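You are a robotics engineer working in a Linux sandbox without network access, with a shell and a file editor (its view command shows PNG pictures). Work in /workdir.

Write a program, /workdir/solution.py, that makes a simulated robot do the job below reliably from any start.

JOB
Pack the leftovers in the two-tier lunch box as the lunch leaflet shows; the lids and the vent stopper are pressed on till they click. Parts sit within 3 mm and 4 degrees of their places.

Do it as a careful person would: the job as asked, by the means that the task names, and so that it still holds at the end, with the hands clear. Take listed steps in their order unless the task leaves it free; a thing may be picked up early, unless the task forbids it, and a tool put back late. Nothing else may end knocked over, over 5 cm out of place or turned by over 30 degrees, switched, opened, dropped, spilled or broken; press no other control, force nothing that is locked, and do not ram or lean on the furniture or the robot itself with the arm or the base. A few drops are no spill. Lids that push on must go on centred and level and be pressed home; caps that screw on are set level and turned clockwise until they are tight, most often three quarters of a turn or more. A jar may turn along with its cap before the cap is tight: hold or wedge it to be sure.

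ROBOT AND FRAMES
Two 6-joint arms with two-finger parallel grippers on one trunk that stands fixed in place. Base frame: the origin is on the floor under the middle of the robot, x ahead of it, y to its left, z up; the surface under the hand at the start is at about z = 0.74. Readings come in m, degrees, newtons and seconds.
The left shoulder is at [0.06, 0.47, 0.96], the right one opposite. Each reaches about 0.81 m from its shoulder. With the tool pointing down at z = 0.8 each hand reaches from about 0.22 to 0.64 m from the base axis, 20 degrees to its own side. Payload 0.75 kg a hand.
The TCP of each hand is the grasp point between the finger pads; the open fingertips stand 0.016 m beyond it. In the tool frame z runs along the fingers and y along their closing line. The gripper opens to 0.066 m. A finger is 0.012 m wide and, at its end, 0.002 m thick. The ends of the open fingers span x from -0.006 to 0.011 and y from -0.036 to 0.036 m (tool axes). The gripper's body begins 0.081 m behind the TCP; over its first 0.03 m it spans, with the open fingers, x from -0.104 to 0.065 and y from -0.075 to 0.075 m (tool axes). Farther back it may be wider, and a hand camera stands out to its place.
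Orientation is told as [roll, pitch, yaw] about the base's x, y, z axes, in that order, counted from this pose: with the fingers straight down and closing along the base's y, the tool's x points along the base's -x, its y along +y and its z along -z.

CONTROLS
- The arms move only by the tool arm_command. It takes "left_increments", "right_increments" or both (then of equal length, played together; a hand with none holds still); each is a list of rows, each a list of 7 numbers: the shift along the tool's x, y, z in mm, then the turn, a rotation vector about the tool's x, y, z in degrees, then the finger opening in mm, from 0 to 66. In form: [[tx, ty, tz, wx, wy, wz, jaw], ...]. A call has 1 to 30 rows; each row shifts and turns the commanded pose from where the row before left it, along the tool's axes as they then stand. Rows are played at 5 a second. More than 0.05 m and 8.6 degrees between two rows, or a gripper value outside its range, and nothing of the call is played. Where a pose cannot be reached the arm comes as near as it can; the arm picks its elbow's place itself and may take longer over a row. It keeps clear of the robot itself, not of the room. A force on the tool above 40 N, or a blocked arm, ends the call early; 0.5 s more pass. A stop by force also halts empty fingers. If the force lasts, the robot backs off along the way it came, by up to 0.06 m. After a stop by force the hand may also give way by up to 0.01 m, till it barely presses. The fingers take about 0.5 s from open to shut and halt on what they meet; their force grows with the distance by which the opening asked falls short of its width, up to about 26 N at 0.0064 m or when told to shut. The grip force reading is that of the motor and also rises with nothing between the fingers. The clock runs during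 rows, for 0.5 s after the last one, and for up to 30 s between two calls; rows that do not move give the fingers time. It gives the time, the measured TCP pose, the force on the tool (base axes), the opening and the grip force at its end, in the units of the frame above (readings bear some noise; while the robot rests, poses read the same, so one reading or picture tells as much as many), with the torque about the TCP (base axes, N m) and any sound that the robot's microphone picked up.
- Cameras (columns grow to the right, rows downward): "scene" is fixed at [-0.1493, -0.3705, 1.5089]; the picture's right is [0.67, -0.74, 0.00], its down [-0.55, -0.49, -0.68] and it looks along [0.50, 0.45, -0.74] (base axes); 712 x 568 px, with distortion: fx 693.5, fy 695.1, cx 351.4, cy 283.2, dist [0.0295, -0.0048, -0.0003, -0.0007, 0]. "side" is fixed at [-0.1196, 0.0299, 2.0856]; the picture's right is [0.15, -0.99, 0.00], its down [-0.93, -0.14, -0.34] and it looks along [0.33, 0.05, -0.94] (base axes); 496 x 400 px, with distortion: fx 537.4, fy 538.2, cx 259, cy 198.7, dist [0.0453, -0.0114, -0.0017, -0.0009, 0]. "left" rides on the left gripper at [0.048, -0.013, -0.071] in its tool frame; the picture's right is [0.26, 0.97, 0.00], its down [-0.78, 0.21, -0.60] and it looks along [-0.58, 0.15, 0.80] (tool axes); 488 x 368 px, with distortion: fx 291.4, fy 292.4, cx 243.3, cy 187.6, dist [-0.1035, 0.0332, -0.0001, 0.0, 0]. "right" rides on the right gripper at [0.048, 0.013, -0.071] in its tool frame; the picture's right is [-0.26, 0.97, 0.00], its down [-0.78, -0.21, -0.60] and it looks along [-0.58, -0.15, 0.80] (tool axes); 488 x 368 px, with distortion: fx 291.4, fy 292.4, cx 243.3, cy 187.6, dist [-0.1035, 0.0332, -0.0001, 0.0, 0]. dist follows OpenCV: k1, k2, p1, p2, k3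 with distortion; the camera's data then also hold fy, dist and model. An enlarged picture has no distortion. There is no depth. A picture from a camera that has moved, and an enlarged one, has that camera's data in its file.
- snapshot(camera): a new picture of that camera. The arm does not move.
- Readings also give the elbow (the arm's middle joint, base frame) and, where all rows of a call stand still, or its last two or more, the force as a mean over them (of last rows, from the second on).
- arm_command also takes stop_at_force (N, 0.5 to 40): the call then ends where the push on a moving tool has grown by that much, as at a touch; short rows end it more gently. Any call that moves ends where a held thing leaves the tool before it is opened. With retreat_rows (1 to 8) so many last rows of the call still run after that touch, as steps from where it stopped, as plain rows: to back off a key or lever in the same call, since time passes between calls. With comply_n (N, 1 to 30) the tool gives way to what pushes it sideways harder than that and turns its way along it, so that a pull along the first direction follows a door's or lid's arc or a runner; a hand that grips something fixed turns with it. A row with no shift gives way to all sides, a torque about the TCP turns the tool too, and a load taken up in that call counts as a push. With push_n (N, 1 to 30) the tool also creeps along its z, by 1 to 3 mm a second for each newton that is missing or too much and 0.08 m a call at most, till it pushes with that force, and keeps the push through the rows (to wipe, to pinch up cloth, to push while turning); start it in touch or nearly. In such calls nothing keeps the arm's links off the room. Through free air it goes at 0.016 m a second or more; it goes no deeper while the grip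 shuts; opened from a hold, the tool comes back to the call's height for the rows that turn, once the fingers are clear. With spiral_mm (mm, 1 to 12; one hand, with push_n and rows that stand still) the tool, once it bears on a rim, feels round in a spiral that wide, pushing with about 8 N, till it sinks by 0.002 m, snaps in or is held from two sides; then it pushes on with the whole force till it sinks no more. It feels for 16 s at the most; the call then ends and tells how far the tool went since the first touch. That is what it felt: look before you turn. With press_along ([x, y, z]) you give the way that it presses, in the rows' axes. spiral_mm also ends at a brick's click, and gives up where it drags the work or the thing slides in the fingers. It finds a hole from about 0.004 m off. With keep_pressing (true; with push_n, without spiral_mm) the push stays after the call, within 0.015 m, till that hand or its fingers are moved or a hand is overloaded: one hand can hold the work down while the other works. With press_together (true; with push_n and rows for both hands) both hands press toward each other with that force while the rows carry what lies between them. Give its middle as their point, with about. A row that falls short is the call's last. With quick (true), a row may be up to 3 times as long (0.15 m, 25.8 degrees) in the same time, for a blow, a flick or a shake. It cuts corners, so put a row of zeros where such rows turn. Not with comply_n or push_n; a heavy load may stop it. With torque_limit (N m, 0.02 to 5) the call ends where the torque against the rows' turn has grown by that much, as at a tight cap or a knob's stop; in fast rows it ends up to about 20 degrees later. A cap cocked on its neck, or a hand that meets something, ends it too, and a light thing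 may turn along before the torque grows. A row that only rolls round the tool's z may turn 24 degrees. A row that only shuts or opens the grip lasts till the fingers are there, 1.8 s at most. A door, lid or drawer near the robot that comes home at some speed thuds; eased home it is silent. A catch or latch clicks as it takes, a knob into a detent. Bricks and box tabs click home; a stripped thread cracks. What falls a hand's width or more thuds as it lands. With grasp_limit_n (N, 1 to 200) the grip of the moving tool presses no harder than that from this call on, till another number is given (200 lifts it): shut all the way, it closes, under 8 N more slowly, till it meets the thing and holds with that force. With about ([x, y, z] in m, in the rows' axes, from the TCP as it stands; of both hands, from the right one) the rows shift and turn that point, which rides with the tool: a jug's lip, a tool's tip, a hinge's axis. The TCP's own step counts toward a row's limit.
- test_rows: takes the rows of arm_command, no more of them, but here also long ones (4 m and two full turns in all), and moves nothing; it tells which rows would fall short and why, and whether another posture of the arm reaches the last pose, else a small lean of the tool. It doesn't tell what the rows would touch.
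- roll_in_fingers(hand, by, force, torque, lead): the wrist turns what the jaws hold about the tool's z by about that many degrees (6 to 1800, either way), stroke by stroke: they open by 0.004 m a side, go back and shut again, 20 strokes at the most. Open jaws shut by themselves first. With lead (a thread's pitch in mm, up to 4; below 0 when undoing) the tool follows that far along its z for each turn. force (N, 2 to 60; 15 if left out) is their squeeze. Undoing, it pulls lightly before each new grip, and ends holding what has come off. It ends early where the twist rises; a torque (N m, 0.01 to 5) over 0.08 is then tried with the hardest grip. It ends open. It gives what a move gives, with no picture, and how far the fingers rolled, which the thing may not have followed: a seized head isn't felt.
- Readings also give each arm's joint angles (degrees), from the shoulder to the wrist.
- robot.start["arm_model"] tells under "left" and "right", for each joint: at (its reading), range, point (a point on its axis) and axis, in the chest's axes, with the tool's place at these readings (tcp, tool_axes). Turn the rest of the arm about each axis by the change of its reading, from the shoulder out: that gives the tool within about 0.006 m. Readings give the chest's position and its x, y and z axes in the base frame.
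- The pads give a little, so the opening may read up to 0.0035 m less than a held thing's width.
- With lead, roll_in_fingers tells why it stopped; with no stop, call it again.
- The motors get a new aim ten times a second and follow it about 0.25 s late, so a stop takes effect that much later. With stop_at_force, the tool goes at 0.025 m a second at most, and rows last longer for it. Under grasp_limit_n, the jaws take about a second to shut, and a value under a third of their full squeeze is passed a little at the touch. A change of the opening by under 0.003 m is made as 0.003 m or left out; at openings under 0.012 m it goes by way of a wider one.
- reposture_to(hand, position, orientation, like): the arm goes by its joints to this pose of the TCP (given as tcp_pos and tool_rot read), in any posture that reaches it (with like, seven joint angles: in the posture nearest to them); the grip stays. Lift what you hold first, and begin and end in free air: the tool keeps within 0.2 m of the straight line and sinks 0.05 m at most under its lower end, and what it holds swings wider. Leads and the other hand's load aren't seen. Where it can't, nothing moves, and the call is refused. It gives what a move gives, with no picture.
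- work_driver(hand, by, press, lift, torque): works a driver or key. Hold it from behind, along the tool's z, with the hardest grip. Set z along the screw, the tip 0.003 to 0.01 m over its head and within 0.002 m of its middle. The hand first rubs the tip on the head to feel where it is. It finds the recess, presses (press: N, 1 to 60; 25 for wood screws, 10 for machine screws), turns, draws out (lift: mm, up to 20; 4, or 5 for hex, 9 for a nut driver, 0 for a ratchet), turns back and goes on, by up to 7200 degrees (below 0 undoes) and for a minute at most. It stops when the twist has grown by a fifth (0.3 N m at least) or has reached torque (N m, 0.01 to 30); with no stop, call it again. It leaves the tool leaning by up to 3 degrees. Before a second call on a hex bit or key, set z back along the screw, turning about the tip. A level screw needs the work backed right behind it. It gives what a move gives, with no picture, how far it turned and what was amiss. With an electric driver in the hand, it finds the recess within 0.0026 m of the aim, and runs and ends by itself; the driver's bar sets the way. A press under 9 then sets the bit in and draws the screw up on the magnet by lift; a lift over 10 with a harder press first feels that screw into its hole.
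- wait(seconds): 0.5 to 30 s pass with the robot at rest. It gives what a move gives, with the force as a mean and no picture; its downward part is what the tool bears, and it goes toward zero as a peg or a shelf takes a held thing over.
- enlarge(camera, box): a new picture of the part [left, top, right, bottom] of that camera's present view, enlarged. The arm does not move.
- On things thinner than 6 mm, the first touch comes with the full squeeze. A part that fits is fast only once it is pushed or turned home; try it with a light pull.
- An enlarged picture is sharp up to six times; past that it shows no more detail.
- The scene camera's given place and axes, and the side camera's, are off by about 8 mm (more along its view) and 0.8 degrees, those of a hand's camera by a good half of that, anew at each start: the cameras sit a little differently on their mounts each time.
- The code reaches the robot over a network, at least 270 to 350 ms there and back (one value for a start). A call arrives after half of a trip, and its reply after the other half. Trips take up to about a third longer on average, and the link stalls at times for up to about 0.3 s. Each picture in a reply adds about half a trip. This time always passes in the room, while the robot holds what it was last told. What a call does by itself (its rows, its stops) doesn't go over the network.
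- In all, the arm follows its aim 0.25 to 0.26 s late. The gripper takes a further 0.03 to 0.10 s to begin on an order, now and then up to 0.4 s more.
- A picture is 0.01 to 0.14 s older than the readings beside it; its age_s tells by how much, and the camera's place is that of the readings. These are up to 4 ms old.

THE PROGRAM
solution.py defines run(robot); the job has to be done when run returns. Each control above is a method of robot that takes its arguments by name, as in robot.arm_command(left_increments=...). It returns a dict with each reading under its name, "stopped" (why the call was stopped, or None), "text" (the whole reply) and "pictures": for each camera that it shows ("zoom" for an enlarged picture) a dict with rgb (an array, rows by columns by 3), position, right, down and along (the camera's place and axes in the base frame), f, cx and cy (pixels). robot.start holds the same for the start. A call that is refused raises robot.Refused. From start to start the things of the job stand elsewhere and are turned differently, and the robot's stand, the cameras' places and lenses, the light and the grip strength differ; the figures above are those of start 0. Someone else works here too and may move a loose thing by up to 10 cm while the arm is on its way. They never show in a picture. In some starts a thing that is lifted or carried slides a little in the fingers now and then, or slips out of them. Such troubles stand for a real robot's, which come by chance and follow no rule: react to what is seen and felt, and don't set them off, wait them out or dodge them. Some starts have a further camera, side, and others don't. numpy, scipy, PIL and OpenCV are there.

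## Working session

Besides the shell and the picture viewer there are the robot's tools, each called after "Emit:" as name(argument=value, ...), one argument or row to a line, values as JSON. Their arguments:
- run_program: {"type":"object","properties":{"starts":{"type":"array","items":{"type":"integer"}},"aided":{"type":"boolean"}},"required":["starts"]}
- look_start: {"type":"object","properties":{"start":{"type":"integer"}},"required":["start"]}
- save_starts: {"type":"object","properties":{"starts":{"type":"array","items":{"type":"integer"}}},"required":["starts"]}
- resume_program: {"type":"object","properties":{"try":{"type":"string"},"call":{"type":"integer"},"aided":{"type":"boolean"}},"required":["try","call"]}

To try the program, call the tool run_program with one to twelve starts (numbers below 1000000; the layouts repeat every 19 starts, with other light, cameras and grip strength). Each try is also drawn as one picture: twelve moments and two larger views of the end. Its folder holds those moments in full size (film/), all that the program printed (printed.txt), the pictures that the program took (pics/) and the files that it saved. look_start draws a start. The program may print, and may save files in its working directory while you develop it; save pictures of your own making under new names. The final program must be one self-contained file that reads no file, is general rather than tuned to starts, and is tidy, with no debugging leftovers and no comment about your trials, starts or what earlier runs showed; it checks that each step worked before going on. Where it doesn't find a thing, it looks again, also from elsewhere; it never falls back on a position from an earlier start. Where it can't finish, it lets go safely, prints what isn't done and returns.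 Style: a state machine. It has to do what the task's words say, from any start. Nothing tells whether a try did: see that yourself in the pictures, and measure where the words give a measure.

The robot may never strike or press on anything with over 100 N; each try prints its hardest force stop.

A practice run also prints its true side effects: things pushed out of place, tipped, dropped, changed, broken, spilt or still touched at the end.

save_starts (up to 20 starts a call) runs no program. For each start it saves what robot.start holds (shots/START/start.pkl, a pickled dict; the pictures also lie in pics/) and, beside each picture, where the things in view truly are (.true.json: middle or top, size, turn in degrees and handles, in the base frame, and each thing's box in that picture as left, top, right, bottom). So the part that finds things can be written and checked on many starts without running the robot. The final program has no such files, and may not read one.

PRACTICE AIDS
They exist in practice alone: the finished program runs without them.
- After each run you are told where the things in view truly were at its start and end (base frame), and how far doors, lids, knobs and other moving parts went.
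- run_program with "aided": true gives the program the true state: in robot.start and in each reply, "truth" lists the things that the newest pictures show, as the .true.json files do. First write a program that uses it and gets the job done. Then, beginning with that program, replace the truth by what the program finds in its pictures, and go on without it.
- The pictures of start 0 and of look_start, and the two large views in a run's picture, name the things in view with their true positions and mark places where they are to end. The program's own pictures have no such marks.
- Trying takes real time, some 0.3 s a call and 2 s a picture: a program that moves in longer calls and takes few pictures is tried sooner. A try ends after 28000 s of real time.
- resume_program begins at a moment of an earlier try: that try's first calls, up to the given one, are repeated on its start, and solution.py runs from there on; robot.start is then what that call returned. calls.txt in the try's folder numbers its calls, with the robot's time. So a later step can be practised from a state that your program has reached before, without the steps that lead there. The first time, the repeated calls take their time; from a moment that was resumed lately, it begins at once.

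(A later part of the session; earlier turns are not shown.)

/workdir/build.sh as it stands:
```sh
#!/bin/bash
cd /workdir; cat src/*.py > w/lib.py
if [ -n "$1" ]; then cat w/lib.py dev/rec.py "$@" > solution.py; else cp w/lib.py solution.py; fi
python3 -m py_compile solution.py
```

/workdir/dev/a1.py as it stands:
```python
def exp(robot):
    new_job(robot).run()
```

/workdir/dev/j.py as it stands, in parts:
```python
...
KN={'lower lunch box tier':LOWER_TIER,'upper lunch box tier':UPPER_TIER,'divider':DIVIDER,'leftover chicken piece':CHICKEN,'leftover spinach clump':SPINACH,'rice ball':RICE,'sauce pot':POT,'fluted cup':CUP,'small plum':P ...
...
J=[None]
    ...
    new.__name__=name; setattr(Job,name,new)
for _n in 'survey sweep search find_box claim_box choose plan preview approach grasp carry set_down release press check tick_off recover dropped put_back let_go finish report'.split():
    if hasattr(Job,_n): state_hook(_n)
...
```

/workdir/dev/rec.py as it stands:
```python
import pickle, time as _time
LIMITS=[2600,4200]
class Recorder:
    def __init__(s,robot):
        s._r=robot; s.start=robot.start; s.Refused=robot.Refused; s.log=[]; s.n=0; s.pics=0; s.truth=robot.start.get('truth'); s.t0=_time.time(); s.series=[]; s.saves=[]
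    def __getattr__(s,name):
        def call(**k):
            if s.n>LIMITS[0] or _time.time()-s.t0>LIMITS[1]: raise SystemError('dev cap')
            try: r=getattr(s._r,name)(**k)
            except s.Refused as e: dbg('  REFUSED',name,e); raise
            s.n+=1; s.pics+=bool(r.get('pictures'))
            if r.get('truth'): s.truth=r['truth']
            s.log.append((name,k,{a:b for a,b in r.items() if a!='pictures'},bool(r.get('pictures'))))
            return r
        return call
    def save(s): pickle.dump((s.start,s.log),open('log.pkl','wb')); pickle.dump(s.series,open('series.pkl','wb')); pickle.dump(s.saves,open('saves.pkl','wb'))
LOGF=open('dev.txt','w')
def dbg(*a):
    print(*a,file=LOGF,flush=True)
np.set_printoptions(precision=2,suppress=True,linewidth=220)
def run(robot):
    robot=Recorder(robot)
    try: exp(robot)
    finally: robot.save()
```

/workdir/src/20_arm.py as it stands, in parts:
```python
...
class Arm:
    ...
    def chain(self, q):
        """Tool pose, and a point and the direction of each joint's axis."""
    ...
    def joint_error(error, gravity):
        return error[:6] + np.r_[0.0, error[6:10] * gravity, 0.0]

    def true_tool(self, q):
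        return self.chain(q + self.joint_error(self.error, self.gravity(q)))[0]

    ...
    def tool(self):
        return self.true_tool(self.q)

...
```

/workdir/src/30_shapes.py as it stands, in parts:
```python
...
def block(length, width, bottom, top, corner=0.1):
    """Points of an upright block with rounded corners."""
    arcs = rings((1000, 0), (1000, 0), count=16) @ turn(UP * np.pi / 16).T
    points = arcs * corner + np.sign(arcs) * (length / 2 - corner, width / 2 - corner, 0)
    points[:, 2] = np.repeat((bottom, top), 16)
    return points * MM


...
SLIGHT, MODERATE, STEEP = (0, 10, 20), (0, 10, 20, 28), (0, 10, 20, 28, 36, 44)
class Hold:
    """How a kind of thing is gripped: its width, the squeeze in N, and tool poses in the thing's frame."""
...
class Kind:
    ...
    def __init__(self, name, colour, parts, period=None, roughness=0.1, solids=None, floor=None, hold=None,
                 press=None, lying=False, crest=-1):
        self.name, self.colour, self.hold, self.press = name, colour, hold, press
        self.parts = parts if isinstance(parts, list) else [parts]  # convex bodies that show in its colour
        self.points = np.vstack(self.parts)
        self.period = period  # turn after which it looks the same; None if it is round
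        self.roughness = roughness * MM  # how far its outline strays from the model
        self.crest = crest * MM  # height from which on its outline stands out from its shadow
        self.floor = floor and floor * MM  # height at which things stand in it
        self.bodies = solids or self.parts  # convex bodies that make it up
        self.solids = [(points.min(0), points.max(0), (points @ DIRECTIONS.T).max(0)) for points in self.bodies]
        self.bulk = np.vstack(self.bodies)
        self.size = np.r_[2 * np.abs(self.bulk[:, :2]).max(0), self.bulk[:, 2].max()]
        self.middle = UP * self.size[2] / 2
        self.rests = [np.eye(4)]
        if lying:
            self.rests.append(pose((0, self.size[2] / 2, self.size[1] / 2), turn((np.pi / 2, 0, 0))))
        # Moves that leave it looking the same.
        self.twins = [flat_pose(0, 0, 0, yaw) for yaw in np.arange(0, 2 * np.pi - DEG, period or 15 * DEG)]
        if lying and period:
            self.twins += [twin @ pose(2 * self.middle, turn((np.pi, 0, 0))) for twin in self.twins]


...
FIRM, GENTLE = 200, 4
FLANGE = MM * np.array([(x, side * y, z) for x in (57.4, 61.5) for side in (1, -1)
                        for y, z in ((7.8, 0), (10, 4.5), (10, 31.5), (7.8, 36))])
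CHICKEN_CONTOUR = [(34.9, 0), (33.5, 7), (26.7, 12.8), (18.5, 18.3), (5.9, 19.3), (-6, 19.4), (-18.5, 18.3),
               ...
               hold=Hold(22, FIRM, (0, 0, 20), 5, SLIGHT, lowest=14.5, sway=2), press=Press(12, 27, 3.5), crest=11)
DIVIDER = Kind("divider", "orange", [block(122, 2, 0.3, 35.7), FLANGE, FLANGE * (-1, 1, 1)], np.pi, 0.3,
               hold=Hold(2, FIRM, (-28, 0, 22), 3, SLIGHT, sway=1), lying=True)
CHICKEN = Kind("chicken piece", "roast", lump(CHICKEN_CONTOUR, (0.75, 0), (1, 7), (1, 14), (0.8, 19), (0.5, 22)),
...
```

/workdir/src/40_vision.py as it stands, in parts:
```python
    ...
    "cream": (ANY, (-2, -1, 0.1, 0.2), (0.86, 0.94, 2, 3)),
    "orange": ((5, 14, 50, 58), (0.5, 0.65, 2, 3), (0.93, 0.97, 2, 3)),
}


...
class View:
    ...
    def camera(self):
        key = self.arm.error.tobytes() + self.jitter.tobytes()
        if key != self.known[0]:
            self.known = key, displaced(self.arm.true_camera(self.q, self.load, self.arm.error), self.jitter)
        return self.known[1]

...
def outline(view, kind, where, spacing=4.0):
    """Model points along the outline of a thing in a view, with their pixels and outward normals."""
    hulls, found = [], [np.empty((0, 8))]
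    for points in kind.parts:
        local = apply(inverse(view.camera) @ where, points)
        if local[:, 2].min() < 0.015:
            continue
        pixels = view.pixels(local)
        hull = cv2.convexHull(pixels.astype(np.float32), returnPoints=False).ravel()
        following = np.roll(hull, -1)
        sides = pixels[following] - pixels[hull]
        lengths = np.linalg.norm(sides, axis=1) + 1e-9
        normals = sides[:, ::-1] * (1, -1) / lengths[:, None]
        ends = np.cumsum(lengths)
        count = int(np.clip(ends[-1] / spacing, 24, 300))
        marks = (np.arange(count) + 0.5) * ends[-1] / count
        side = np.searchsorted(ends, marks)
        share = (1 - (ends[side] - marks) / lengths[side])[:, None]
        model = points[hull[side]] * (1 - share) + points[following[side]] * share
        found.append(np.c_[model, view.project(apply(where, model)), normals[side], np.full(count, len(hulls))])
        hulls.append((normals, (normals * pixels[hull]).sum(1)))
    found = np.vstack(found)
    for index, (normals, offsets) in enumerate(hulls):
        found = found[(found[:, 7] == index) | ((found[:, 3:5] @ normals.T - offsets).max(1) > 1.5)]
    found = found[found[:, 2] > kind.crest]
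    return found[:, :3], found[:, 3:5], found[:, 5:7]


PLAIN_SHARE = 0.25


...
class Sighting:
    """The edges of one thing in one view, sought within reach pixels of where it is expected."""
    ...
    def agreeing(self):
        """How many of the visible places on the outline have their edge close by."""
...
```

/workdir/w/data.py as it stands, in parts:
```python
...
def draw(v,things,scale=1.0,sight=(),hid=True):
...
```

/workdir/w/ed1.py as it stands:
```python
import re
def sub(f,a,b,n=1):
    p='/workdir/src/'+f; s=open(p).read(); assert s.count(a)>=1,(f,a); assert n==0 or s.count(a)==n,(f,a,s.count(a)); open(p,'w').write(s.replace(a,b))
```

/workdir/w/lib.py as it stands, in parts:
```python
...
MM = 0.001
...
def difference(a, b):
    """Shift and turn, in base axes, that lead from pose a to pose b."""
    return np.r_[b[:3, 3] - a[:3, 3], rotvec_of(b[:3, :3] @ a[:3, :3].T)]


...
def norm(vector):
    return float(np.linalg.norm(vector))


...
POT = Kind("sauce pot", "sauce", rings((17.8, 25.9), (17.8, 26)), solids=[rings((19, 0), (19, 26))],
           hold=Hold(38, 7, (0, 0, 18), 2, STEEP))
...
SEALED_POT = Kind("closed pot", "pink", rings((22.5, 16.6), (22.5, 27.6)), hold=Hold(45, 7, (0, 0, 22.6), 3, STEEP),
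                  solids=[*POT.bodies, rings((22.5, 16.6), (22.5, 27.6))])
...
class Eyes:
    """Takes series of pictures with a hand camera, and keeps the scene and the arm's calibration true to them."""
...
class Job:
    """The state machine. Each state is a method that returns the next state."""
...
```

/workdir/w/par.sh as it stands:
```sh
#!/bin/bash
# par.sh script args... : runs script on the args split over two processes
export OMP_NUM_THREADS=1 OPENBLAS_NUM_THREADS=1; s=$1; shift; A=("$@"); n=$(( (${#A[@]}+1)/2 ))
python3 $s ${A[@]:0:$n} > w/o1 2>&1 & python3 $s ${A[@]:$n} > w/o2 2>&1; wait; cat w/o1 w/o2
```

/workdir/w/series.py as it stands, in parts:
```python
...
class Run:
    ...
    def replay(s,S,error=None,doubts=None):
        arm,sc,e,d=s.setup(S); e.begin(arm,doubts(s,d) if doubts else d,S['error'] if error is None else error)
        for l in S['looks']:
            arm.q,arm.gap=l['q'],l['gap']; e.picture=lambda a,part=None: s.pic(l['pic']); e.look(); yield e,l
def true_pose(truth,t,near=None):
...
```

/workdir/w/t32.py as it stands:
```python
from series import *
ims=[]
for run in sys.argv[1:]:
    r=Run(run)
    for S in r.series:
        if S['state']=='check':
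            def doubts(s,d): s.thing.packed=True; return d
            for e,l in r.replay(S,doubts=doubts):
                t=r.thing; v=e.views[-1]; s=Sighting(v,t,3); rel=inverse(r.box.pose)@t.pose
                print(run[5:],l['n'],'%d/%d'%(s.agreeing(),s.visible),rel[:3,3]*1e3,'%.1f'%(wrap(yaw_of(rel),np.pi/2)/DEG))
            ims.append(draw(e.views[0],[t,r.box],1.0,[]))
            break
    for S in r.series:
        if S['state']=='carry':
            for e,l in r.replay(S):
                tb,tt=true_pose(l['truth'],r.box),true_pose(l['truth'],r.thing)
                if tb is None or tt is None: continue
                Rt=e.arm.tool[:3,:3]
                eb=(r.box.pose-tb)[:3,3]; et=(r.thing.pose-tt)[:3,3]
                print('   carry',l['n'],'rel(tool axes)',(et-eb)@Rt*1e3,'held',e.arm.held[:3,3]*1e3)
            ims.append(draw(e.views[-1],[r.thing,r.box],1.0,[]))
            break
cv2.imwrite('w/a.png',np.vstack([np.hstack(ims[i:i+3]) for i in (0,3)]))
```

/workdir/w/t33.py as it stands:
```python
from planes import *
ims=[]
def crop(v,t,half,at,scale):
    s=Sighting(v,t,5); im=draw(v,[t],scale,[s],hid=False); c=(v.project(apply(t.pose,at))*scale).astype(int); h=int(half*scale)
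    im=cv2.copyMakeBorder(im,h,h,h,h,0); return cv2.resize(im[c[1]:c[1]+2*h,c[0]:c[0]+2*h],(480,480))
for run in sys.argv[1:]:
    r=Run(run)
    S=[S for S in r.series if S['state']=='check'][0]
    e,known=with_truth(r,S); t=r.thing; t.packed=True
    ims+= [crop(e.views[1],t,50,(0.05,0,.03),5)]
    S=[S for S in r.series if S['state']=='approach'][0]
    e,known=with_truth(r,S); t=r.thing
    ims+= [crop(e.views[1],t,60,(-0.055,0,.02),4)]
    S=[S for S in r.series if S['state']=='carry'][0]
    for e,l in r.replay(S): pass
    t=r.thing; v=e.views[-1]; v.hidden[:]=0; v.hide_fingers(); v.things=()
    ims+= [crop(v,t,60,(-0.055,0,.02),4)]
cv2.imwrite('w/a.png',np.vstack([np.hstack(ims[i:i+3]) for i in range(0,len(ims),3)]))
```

View /workdir/w/a.png

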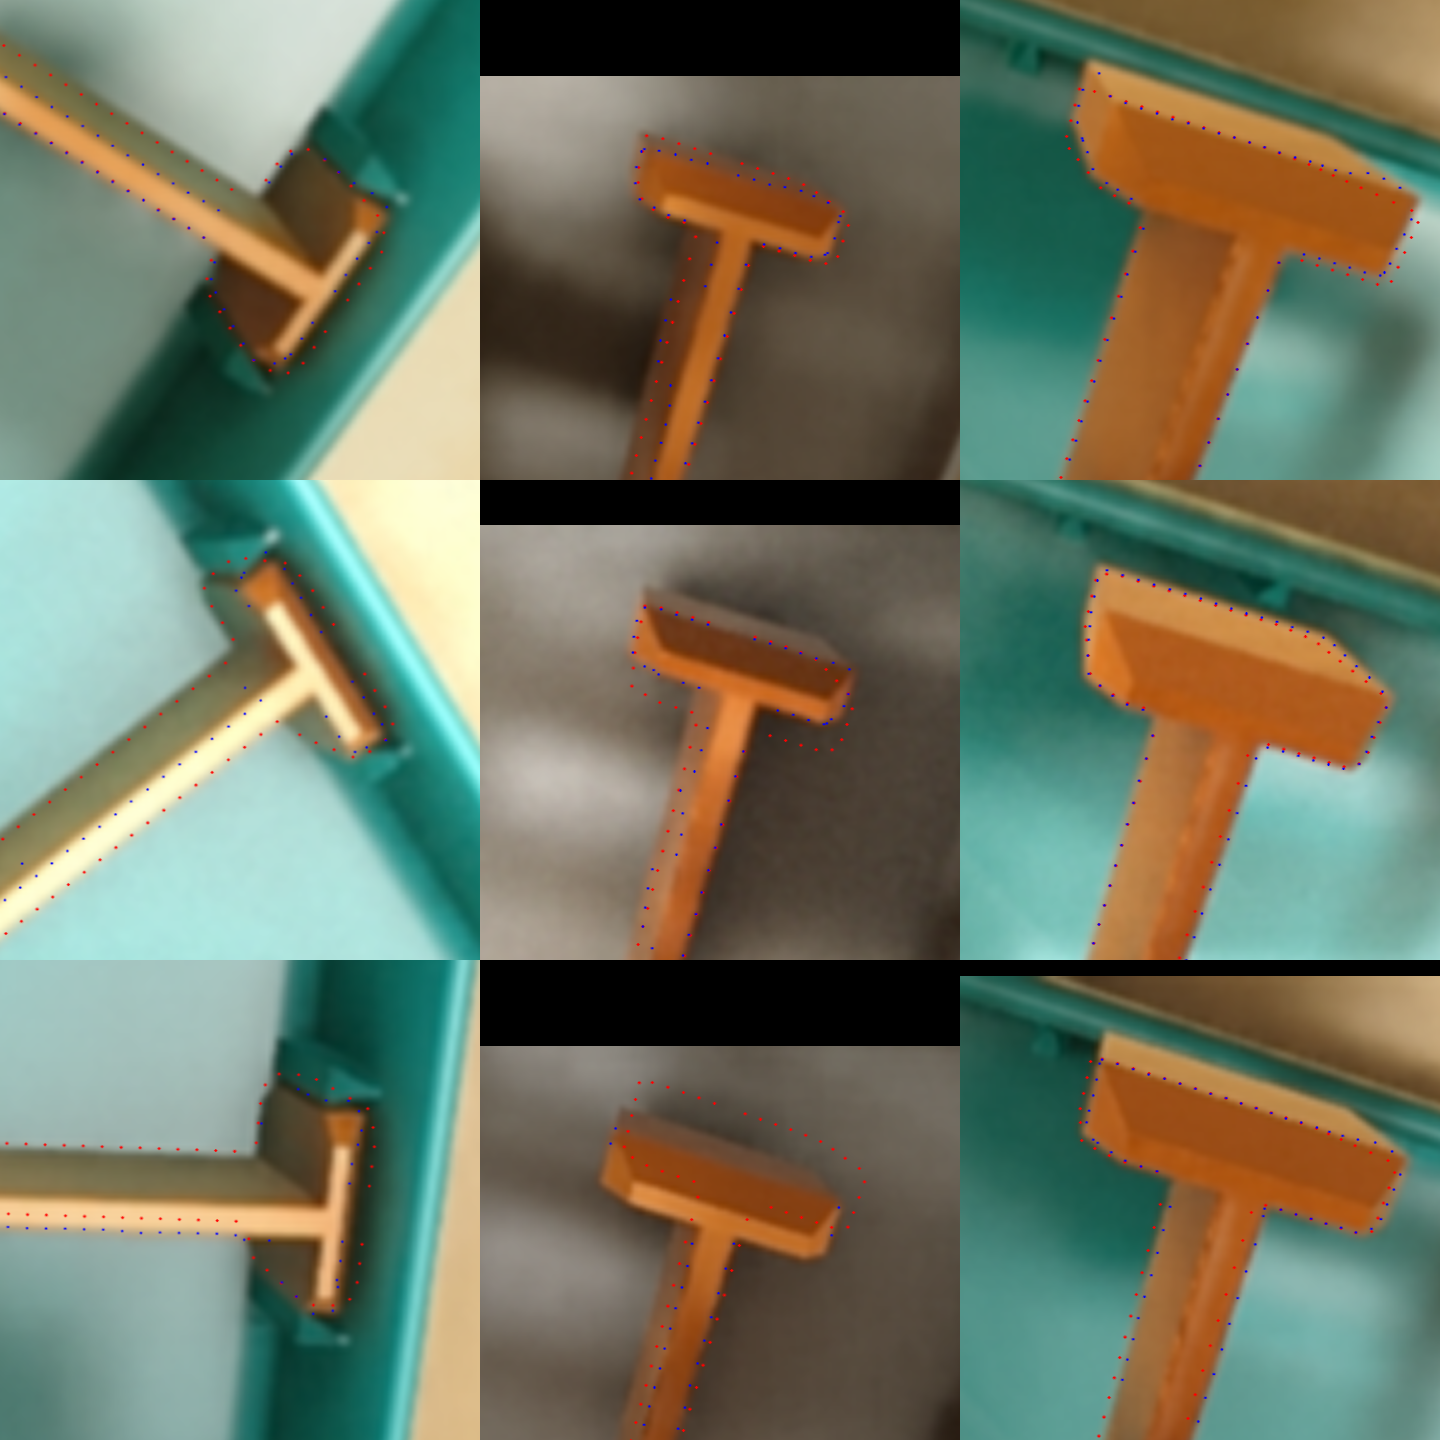

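```bash
cd /workdir && cat > w/ed2.py <<'EOF'
from ed1 import sub
sub('30_shapes.py','''FLANGE = MM * np.array([(x, side * y, z) for x in (57.4, 61.5) for side in (1, -1)
                        for y, z in ((7.8, 0), (10, 4.5), (10, 31.5), (7.8, 36))])''','''FLANGE = MM * np.array([(x, side * (10 - bevel), z) for bevel, z in ((2, 0), (0, 4.5), (0, 31.5), (2, 36))
                        for x in (57.5, 61.5 - bevel) for side in (1, -1)])''')
sub('30_shapes.py','[block(122, 2, 0.3, 35.7), FLANGE','[block(117, 3, 0.2, 35.8), FLANGE')
sub('30_shapes.py','hold=Hold(2, FIRM, (-28, 0, 22), 3, SLIGHT, sway=1), lying=True)','hold=Hold(3, FIRM, (-28, 0, 22), 3, SLIGHT, sway=1), lying=True, glossy=True)')
sub('30_shapes.py','press=None, lying=False, crest=-1):','press=None, lying=False, crest=-1, glossy=False):')
sub('30_shapes.py','''        self.floor = floor and''','''        self.glossy = glossy  # its sides lose their colour when they are seen at a slant
        self.floor = floor and''')
sub('40_vision.py','''    found = found[found[:, 2] > kind.crest]
''','''    found = found[found[:, 2] > kind.crest]
    if kind.glossy:
        slant = ((view.middle - found[:, 3:5]) * found[:, 5:7]).sum(1) / view.focus
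        facing = np.c_[found[:, 5:7], slant] @ view.camera[2, :3]
        found = found[(facing > -0.02) | (facing < -0.35)]
''')
EOF
cd w && python3 ed2.py && cd .. && ./build.sh dev/j.py dev/a1.py && python3 w/t32.py runs/019_start0 runs/019_start2 runs/019_start5 runs/019_start6 runs/019_start8;  python3 w/t33.py runs/019_start0 runs/019_start2 runs/019_start8
```

```text
019_start0 69 48/51 [-0.26  0.35  3.99] 0.3
019_start0 70 65/88 [0.18 0.12 4.  ] 0.3
   carry 53 rel(tool axes) [-0.19 -1.4   0.99] held [-22.78  -0.14  33.01]
   carry 55 rel(tool axes) [-0.5  -0.83  2.28] held [-22.92  -0.05  33.22]
019_start2 71 46/53 [-1.41 -0.09  4.02] 1.8
019_start2 72 68/87 [-1.08 -0.31  3.97] 1.8
   carry 53 rel(tool axes) [-1.16 -0.14  2.75] held [-22.22   0.05  36.17]
   carry 55 rel(tool axes) [-0.81 -1.04  2.39] held [-22.25   0.18  36.89]
019_start5 67 53/55 [ 0.06 -0.62  3.98] 0.2
019_start5 68 83/88 [-0.04 -0.47  3.88] 0.0
   carry 51 rel(tool axes) [0.64 0.47 2.79] held [-22.26   0.07  35.71]
   carry 53 rel(tool axes) [-1.43  0.21  3.46] held [-22.4    0.15  35.77]
019_start6 68 47/50 [-0.27 -0.46  4.  ] 0.6
019_start6 69 64/85 [ 0.35 -0.49  3.98] 0.5
   carry 52 rel(tool axes) [ 0.31 -0.6   2.16] held [-22.03   0.09  35.95]
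   carry 54 rel(tool axes) [-0.47 -0.46  3.7 ] held [-22.06   0.29  36.59]
019_start8 71 48/55 [-0.41  0.05  3.95] 0.4
019_start8 72 73/90 [-0.47  0.02  3.86] 0.1
   carry 53 rel(tool axes) [-0.48  0.15  1.35] held [-23.74   0.11  36.56]
   carry 55 rel(tool axes) [-0.21 -0.95  0.87] held [-24.17   0.16  37.18]
```

View /workdir/w/a.png

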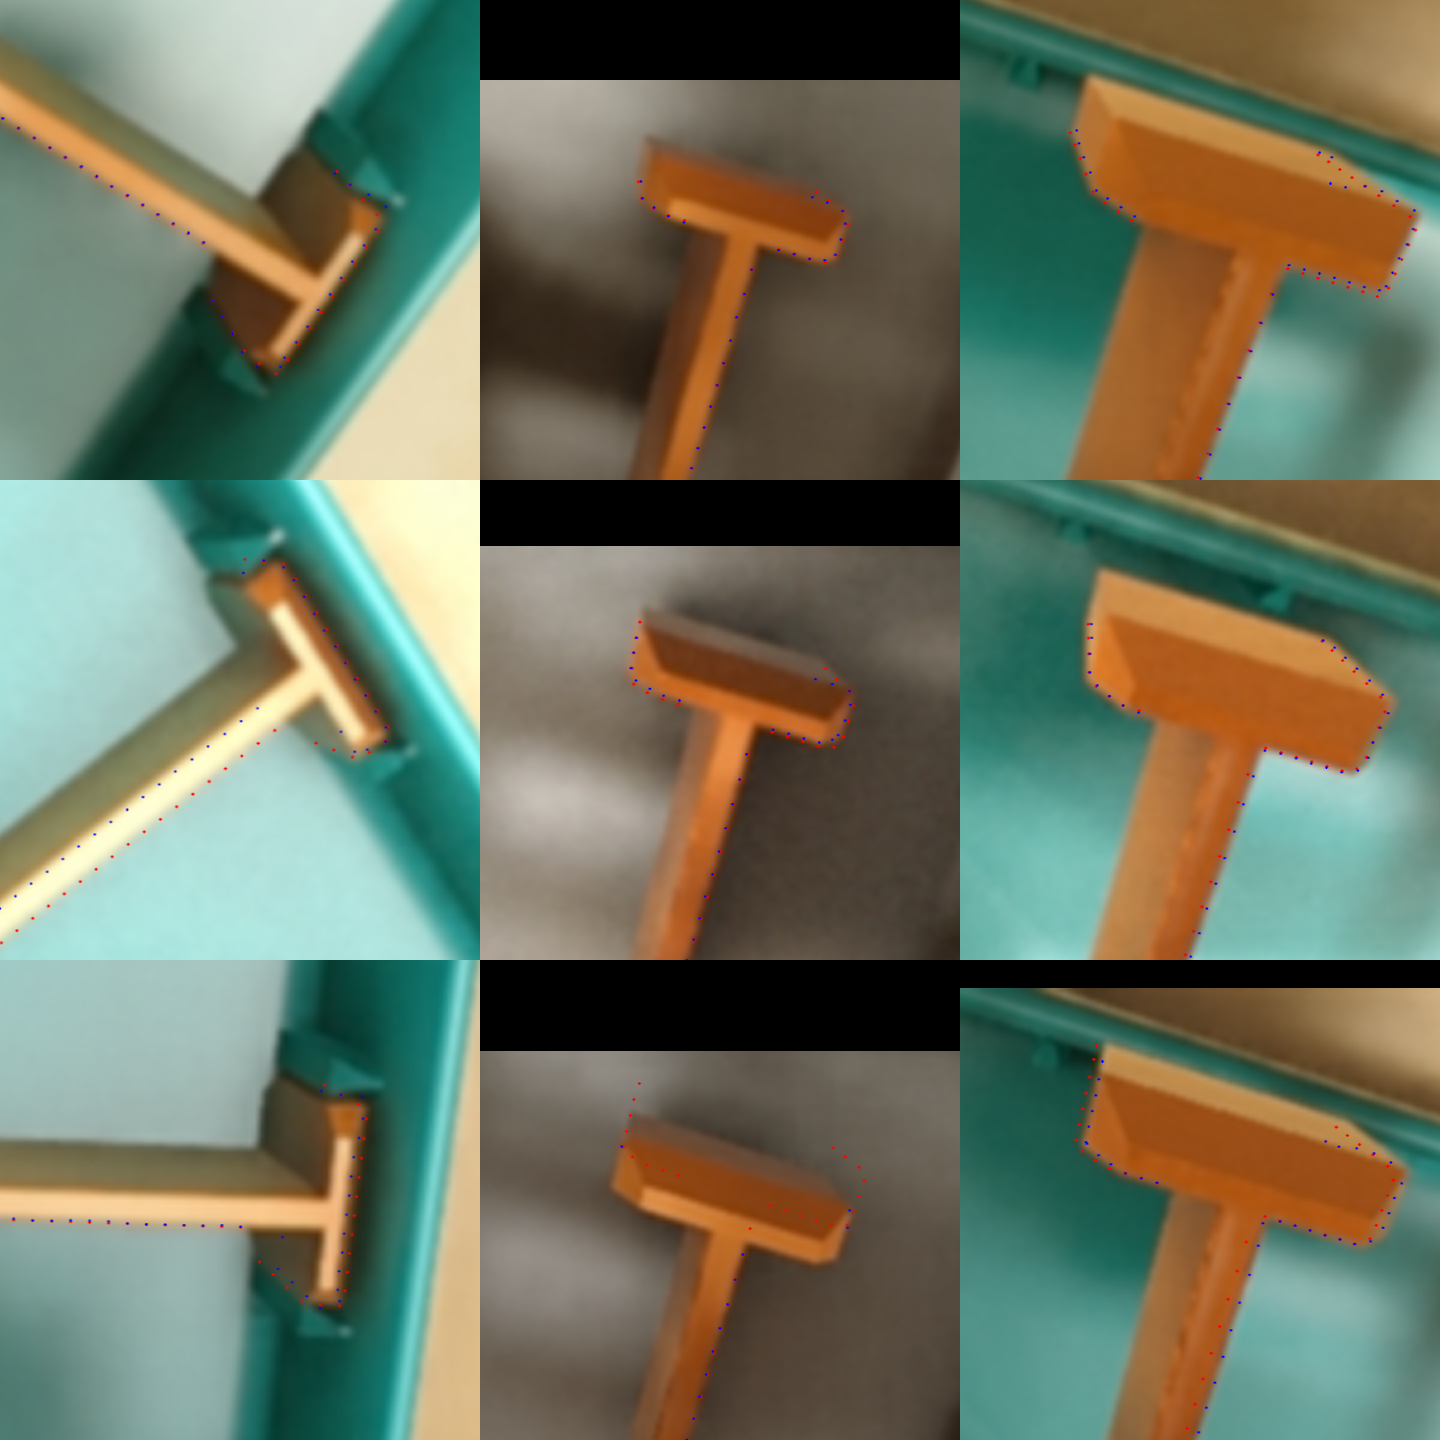

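```bash
cd /workdir && cat > w/ed2.py <<'EOF'
from ed1 import sub
sub('40_vision.py','''    "orange": ((5, 14, 50, 58), (0.5, 0.65, 2, 3), (0.93, 0.97, 2, 3)),
''','''    "orange": ((5, 14, 50, 58), (0.5, 0.65, 2, 3), (0.93, 0.97, 2, 3)),
    "amber": ((5, 14, 65, 75), (0.16, 0.3, 2, 3), (0.93, 0.97, 2, 3)),
''')
EOF
cd w && python3 ed2.py && cd .. && ./build.sh dev/j.py dev/a1.py && cat > w/t34.py <<'EOF'
from series import *
ims=[]
for run in sys.argv[1:]:
    r=Run(run)
    S=[S for S in r.series if S['state']=='approach'][0]
    for e,l in r.replay(S):
        t=r.thing; tt=true_pose(l['truth'],t); v=e.views[-1]; s=Sighting(v,t,3); a=e.arm
        d=difference(a.chain(v.q+a.joint_error(a.surveyed,v.load))[0],a.true_tool(v.q))
        print(run[5:],l['n'],'%d/%d'%(s.agreeing(),s.visible),'err',(t.pose-tt)[:3,3]*1e3,'cal',d[:3]*1e3,'moved',e.beliefs[[t in b.expected for b in e.beliefs].index(True)].offset[:3]*1e3, 'tool',a.tool[:3,3]*1e3)
        ims.append(draw(v,e.scene.things[1:],1.0,[s],hid=False))
cv2.imwrite('w/a.png',np.vstack([np.hstack(ims[i:i+2]) for i in (0,2)]))
EOF
python3 w/t34.py runs/019_start8 runs/019_start0 runs/019_start2 runs/019_start5 runs/019_start6; python3 w/t32.py runs/019_start2 runs/019_start0 runs/019_start6 | grep -v carry; python3 w/t34.py runs/019_start8 runs/019_start0 >/dev/null
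```

```text
019_start8 43 61/61 err [ 4.81  2.72 -0.13] cal [-1.55 -0.18 -0.33] moved [ 0.32  0.5  -0.4 ] tool [298.73 513.93 920.74]
019_start8 45 85/91 err [ 6.27  2.2  -0.36] cal [-2.43 -0.32 -2.1 ] moved [ 1.78 -0.03 -0.63] tool [300.67 515.99 808.12]
019_start0 42 53/55 err [ 3.62 -2.   -0.53] cal [0.27 0.14 0.73] moved [ 0.    0.87 -0.15] tool [404.73 510.09 937.6 ]
019_start0 44 74/76 err [ 3.1  -2.07 -0.36] cal [-0.15  0.08 -0.49] moved [-0.52  0.81  0.02] tool [405.85 511.79 824.79]
019_start2 43 54/55 err [-3.95  1.11 -0.28] cal [-0.97  0.28  0.12] moved [ 0.6   0.98 -0.56] tool [239.74 462.82 920.51]
019_start2 45 83/86 err [-4.18  0.54 -0.49] cal [-1.03  0.18 -0.11] moved [ 0.36  0.41 -0.77] tool [244.2  465.03 811.6 ]
019_start5 42 59/60 err [ 3.2   2.2  -0.29] cal [-0.29  0.06 -0.22] moved [-0.94  1.49  0.  ] tool [406.49 513.89 936.81]
019_start5 44 84/86 err [ 3.26  2.95 -0.05] cal [-0.87  0.22 -1.74] moved [-0.88  2.24  0.24] tool [405.39 515.33 820.73]
019_start6 42 53/55 err [-3.44  1.21 -0.29] cal [-0.67 -0.07  0.5 ] moved [ 0.44  1.52 -0.32] tool [397.34 510.74 939.94]
019_start6 44 69/73 err [-3.18  1.28 -0.36] cal [-0.45 -0.17  0.42] moved [ 0.7   1.58 -0.39] tool [398.15 513.44 821.39]
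019_start2 71 50/53 [-0.44  0.15  4.05] 0.3
019_start2 72 83/87 [ 0.19 -0.24  3.96] -0.0
019_start0 69 48/51 [-0.26  0.35  3.99] 0.3
019_start0 70 65/88 [0.18 0.12 4.  ] 0.3
019_start6 68 47/50 [-0.27 -0.46  4.  ] 0.6
019_start6 69 84/85 [ 0.33 -0.5   3.98] 0.5
```

View /workdir/w/a.png

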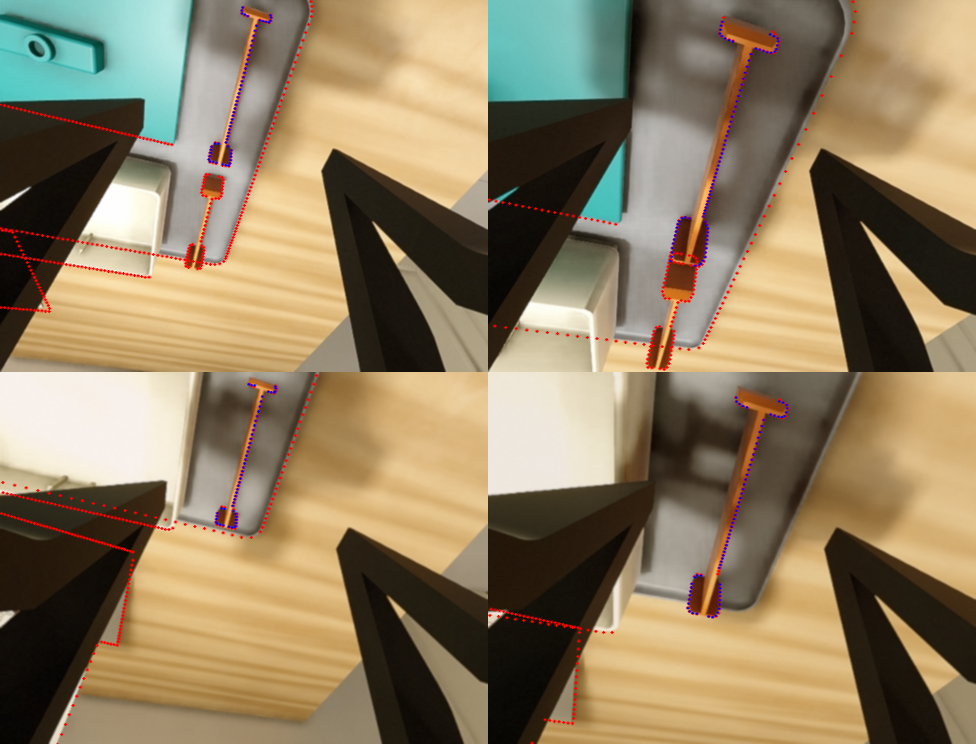

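```bash
cd /workdir && cat w/t15.py | head -30; time w/par.sh w/t15.py runs/013_start2 runs/013_start3 runs/013_start7 runs/013_start12 runs/013_start18 runs/013_start9 | cut -c1-250
```

```text
from boot import *
import time
def survey_views(run):
    st,arms,P=pictures(run); V=[]
    for s in ('right','left'):
        a=arms[s]; pp=[p for p in P if p[0]==s and p[3].get('box')==[0,0,488,368]][:len(OUTLOOKS[s])]
        a.balance=white_balance([p[1] for p in pp]); a.take(pp[-1][2]); ok=calibrate_mount(a,[p[1] for p in pp])
        if not ok: print('MOUNT FAILED',s)
        for _,j,rep,k,i in pp: a.take(rep); v=View(a,j); v.hide_fingers(); V.append(v)
    return st,arms,V
if __name__=='__main__':
  for run in sys.argv[1:]:
    t0=time.time()
    st,arms,V=survey_views(run) if '013' not in run else views_of(run); rough_calibration(V); sc=Scene(); T=truth_things(st['truth'])
    for v in V: v.things=sc.things
    sc.take_stock(V,DISTINCT,0.3); sc.register(V,(20,12,8,4))
    sc.take_stock(V,INVENTORY); sc.register(V,(5,3,3))
    P=[(t,min([u for u in T if u.kind is t.kind],key=lambda u:norm((t.pose-u.pose)[:2,3]))) for t in sc.things if any(u.kind is t.kind for u in T)]
    P=[p for p in P if norm((p[0].pose-p[1].pose)[:2,3])<.03]
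    a=np.array([p[0].pose[:2,3]@(1,1j) for p in P]); b=np.array([p[1].pose[:2,3]@(1,1j) for p in P])
    k=np.polyfit(a,b,1); res=np.abs(np.polyval(k,a)-b)*1e3
    print(run[5:],'%.0fs'%(time.time()-t0),[k.name for k in sc.missing],'scale %.4f abs %.1f'%(abs(k[0]),np.abs(a-b).max()*1e3),' '.join('%s%.1f'%(p[0].kind.name[:3],r) for p,r in zip(P,res) if r>1),len(P),
      '| q',' '.join('%s%.2f%s'%(t.kind.name[:3],q,'L'*int(tilt_of(t.pose)>1)) for t in sc.things[1:] for q in [fit(t,V,leeway(.01),(3,))[0]] if q<.72 or tilt_of(t.pose)>1),'| leaf',[(np.round(t.pose[:2,3],2).tolist(),round(yaw_of(t.pose)/DEG)) for t in sc.all_of(LEAFLET)])
    pickle.dump(([(t.kind.name,t.pose) for t in sc.things],{s:a.error for s,a in arms.items()},[v.jitter for v in V]),open(run+'/scene.pkl','wb'))
013_start2 34s [] scale 0.9990 abs 6.0  15 | q div0.89L | leaf [([0.56, 0.08], 10)]
013_start3 34s [] scale 0.9989 abs 3.4  16 | q  | leaf [([0.59, 0.2], 3)]
013_start7 35s [] scale 0.9999 abs 8.3  16 | q  | leaf [([0.59, 0.28], -1)]
013_start12 35s [] scale 1.0009 abs 10.8 spi1.1 16 | q lea0.66 | leaf [([0.55, 0.11], -3)]
013_start18 33s [] scale 0.9999 abs 2.1 spi1.2 ric1.1 16 | q  | leaf [([0.6, -0.01], -4)]
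013_start9 35s [] scale 1.0012 abs 7.6  16 | q  | leaf [([0.56, 0.09], 6)]
real	1m45.455s
user	3m21.228s
sys	0m2.473s
```

```bash
cd /workdir && cat > dev/oracle.py <<'EOF'
LIMITS[:]=[2400,5200]
_misses=Eyes.misses
def misses(eyes,t):
    r=_misses(eyes,t); job=J[0]; kind=POT if t.kind is SEALED_POT else t.kind
    c=[np.array(u['centre']) for u in eyes.robot.truth or [] if KN.get(u['name']) is kind]
    if r and c and job.setbacks<6:
        d=min(norm((u-t.middle)[:2]) for u in c)
        if d<.011: dbg('  OVERRULED',t.kind.name,'%.1f'%(d*1e3)); return False
    if r and not c and job.setbacks>=2 and kind not in KN.values(): dbg('  OVERRULED blind',t.kind.name); return False
    return r
Eyes.misses=misses
_check=Job.check
def check(job):
    if job.corrections>=2: job.corrections=4
    return _check(job)
check.__name__='check'; Job.check=check
EOF
./build.sh dev/j.py dev/oracle.py dev/a1.py
```

```text
(no output)
```

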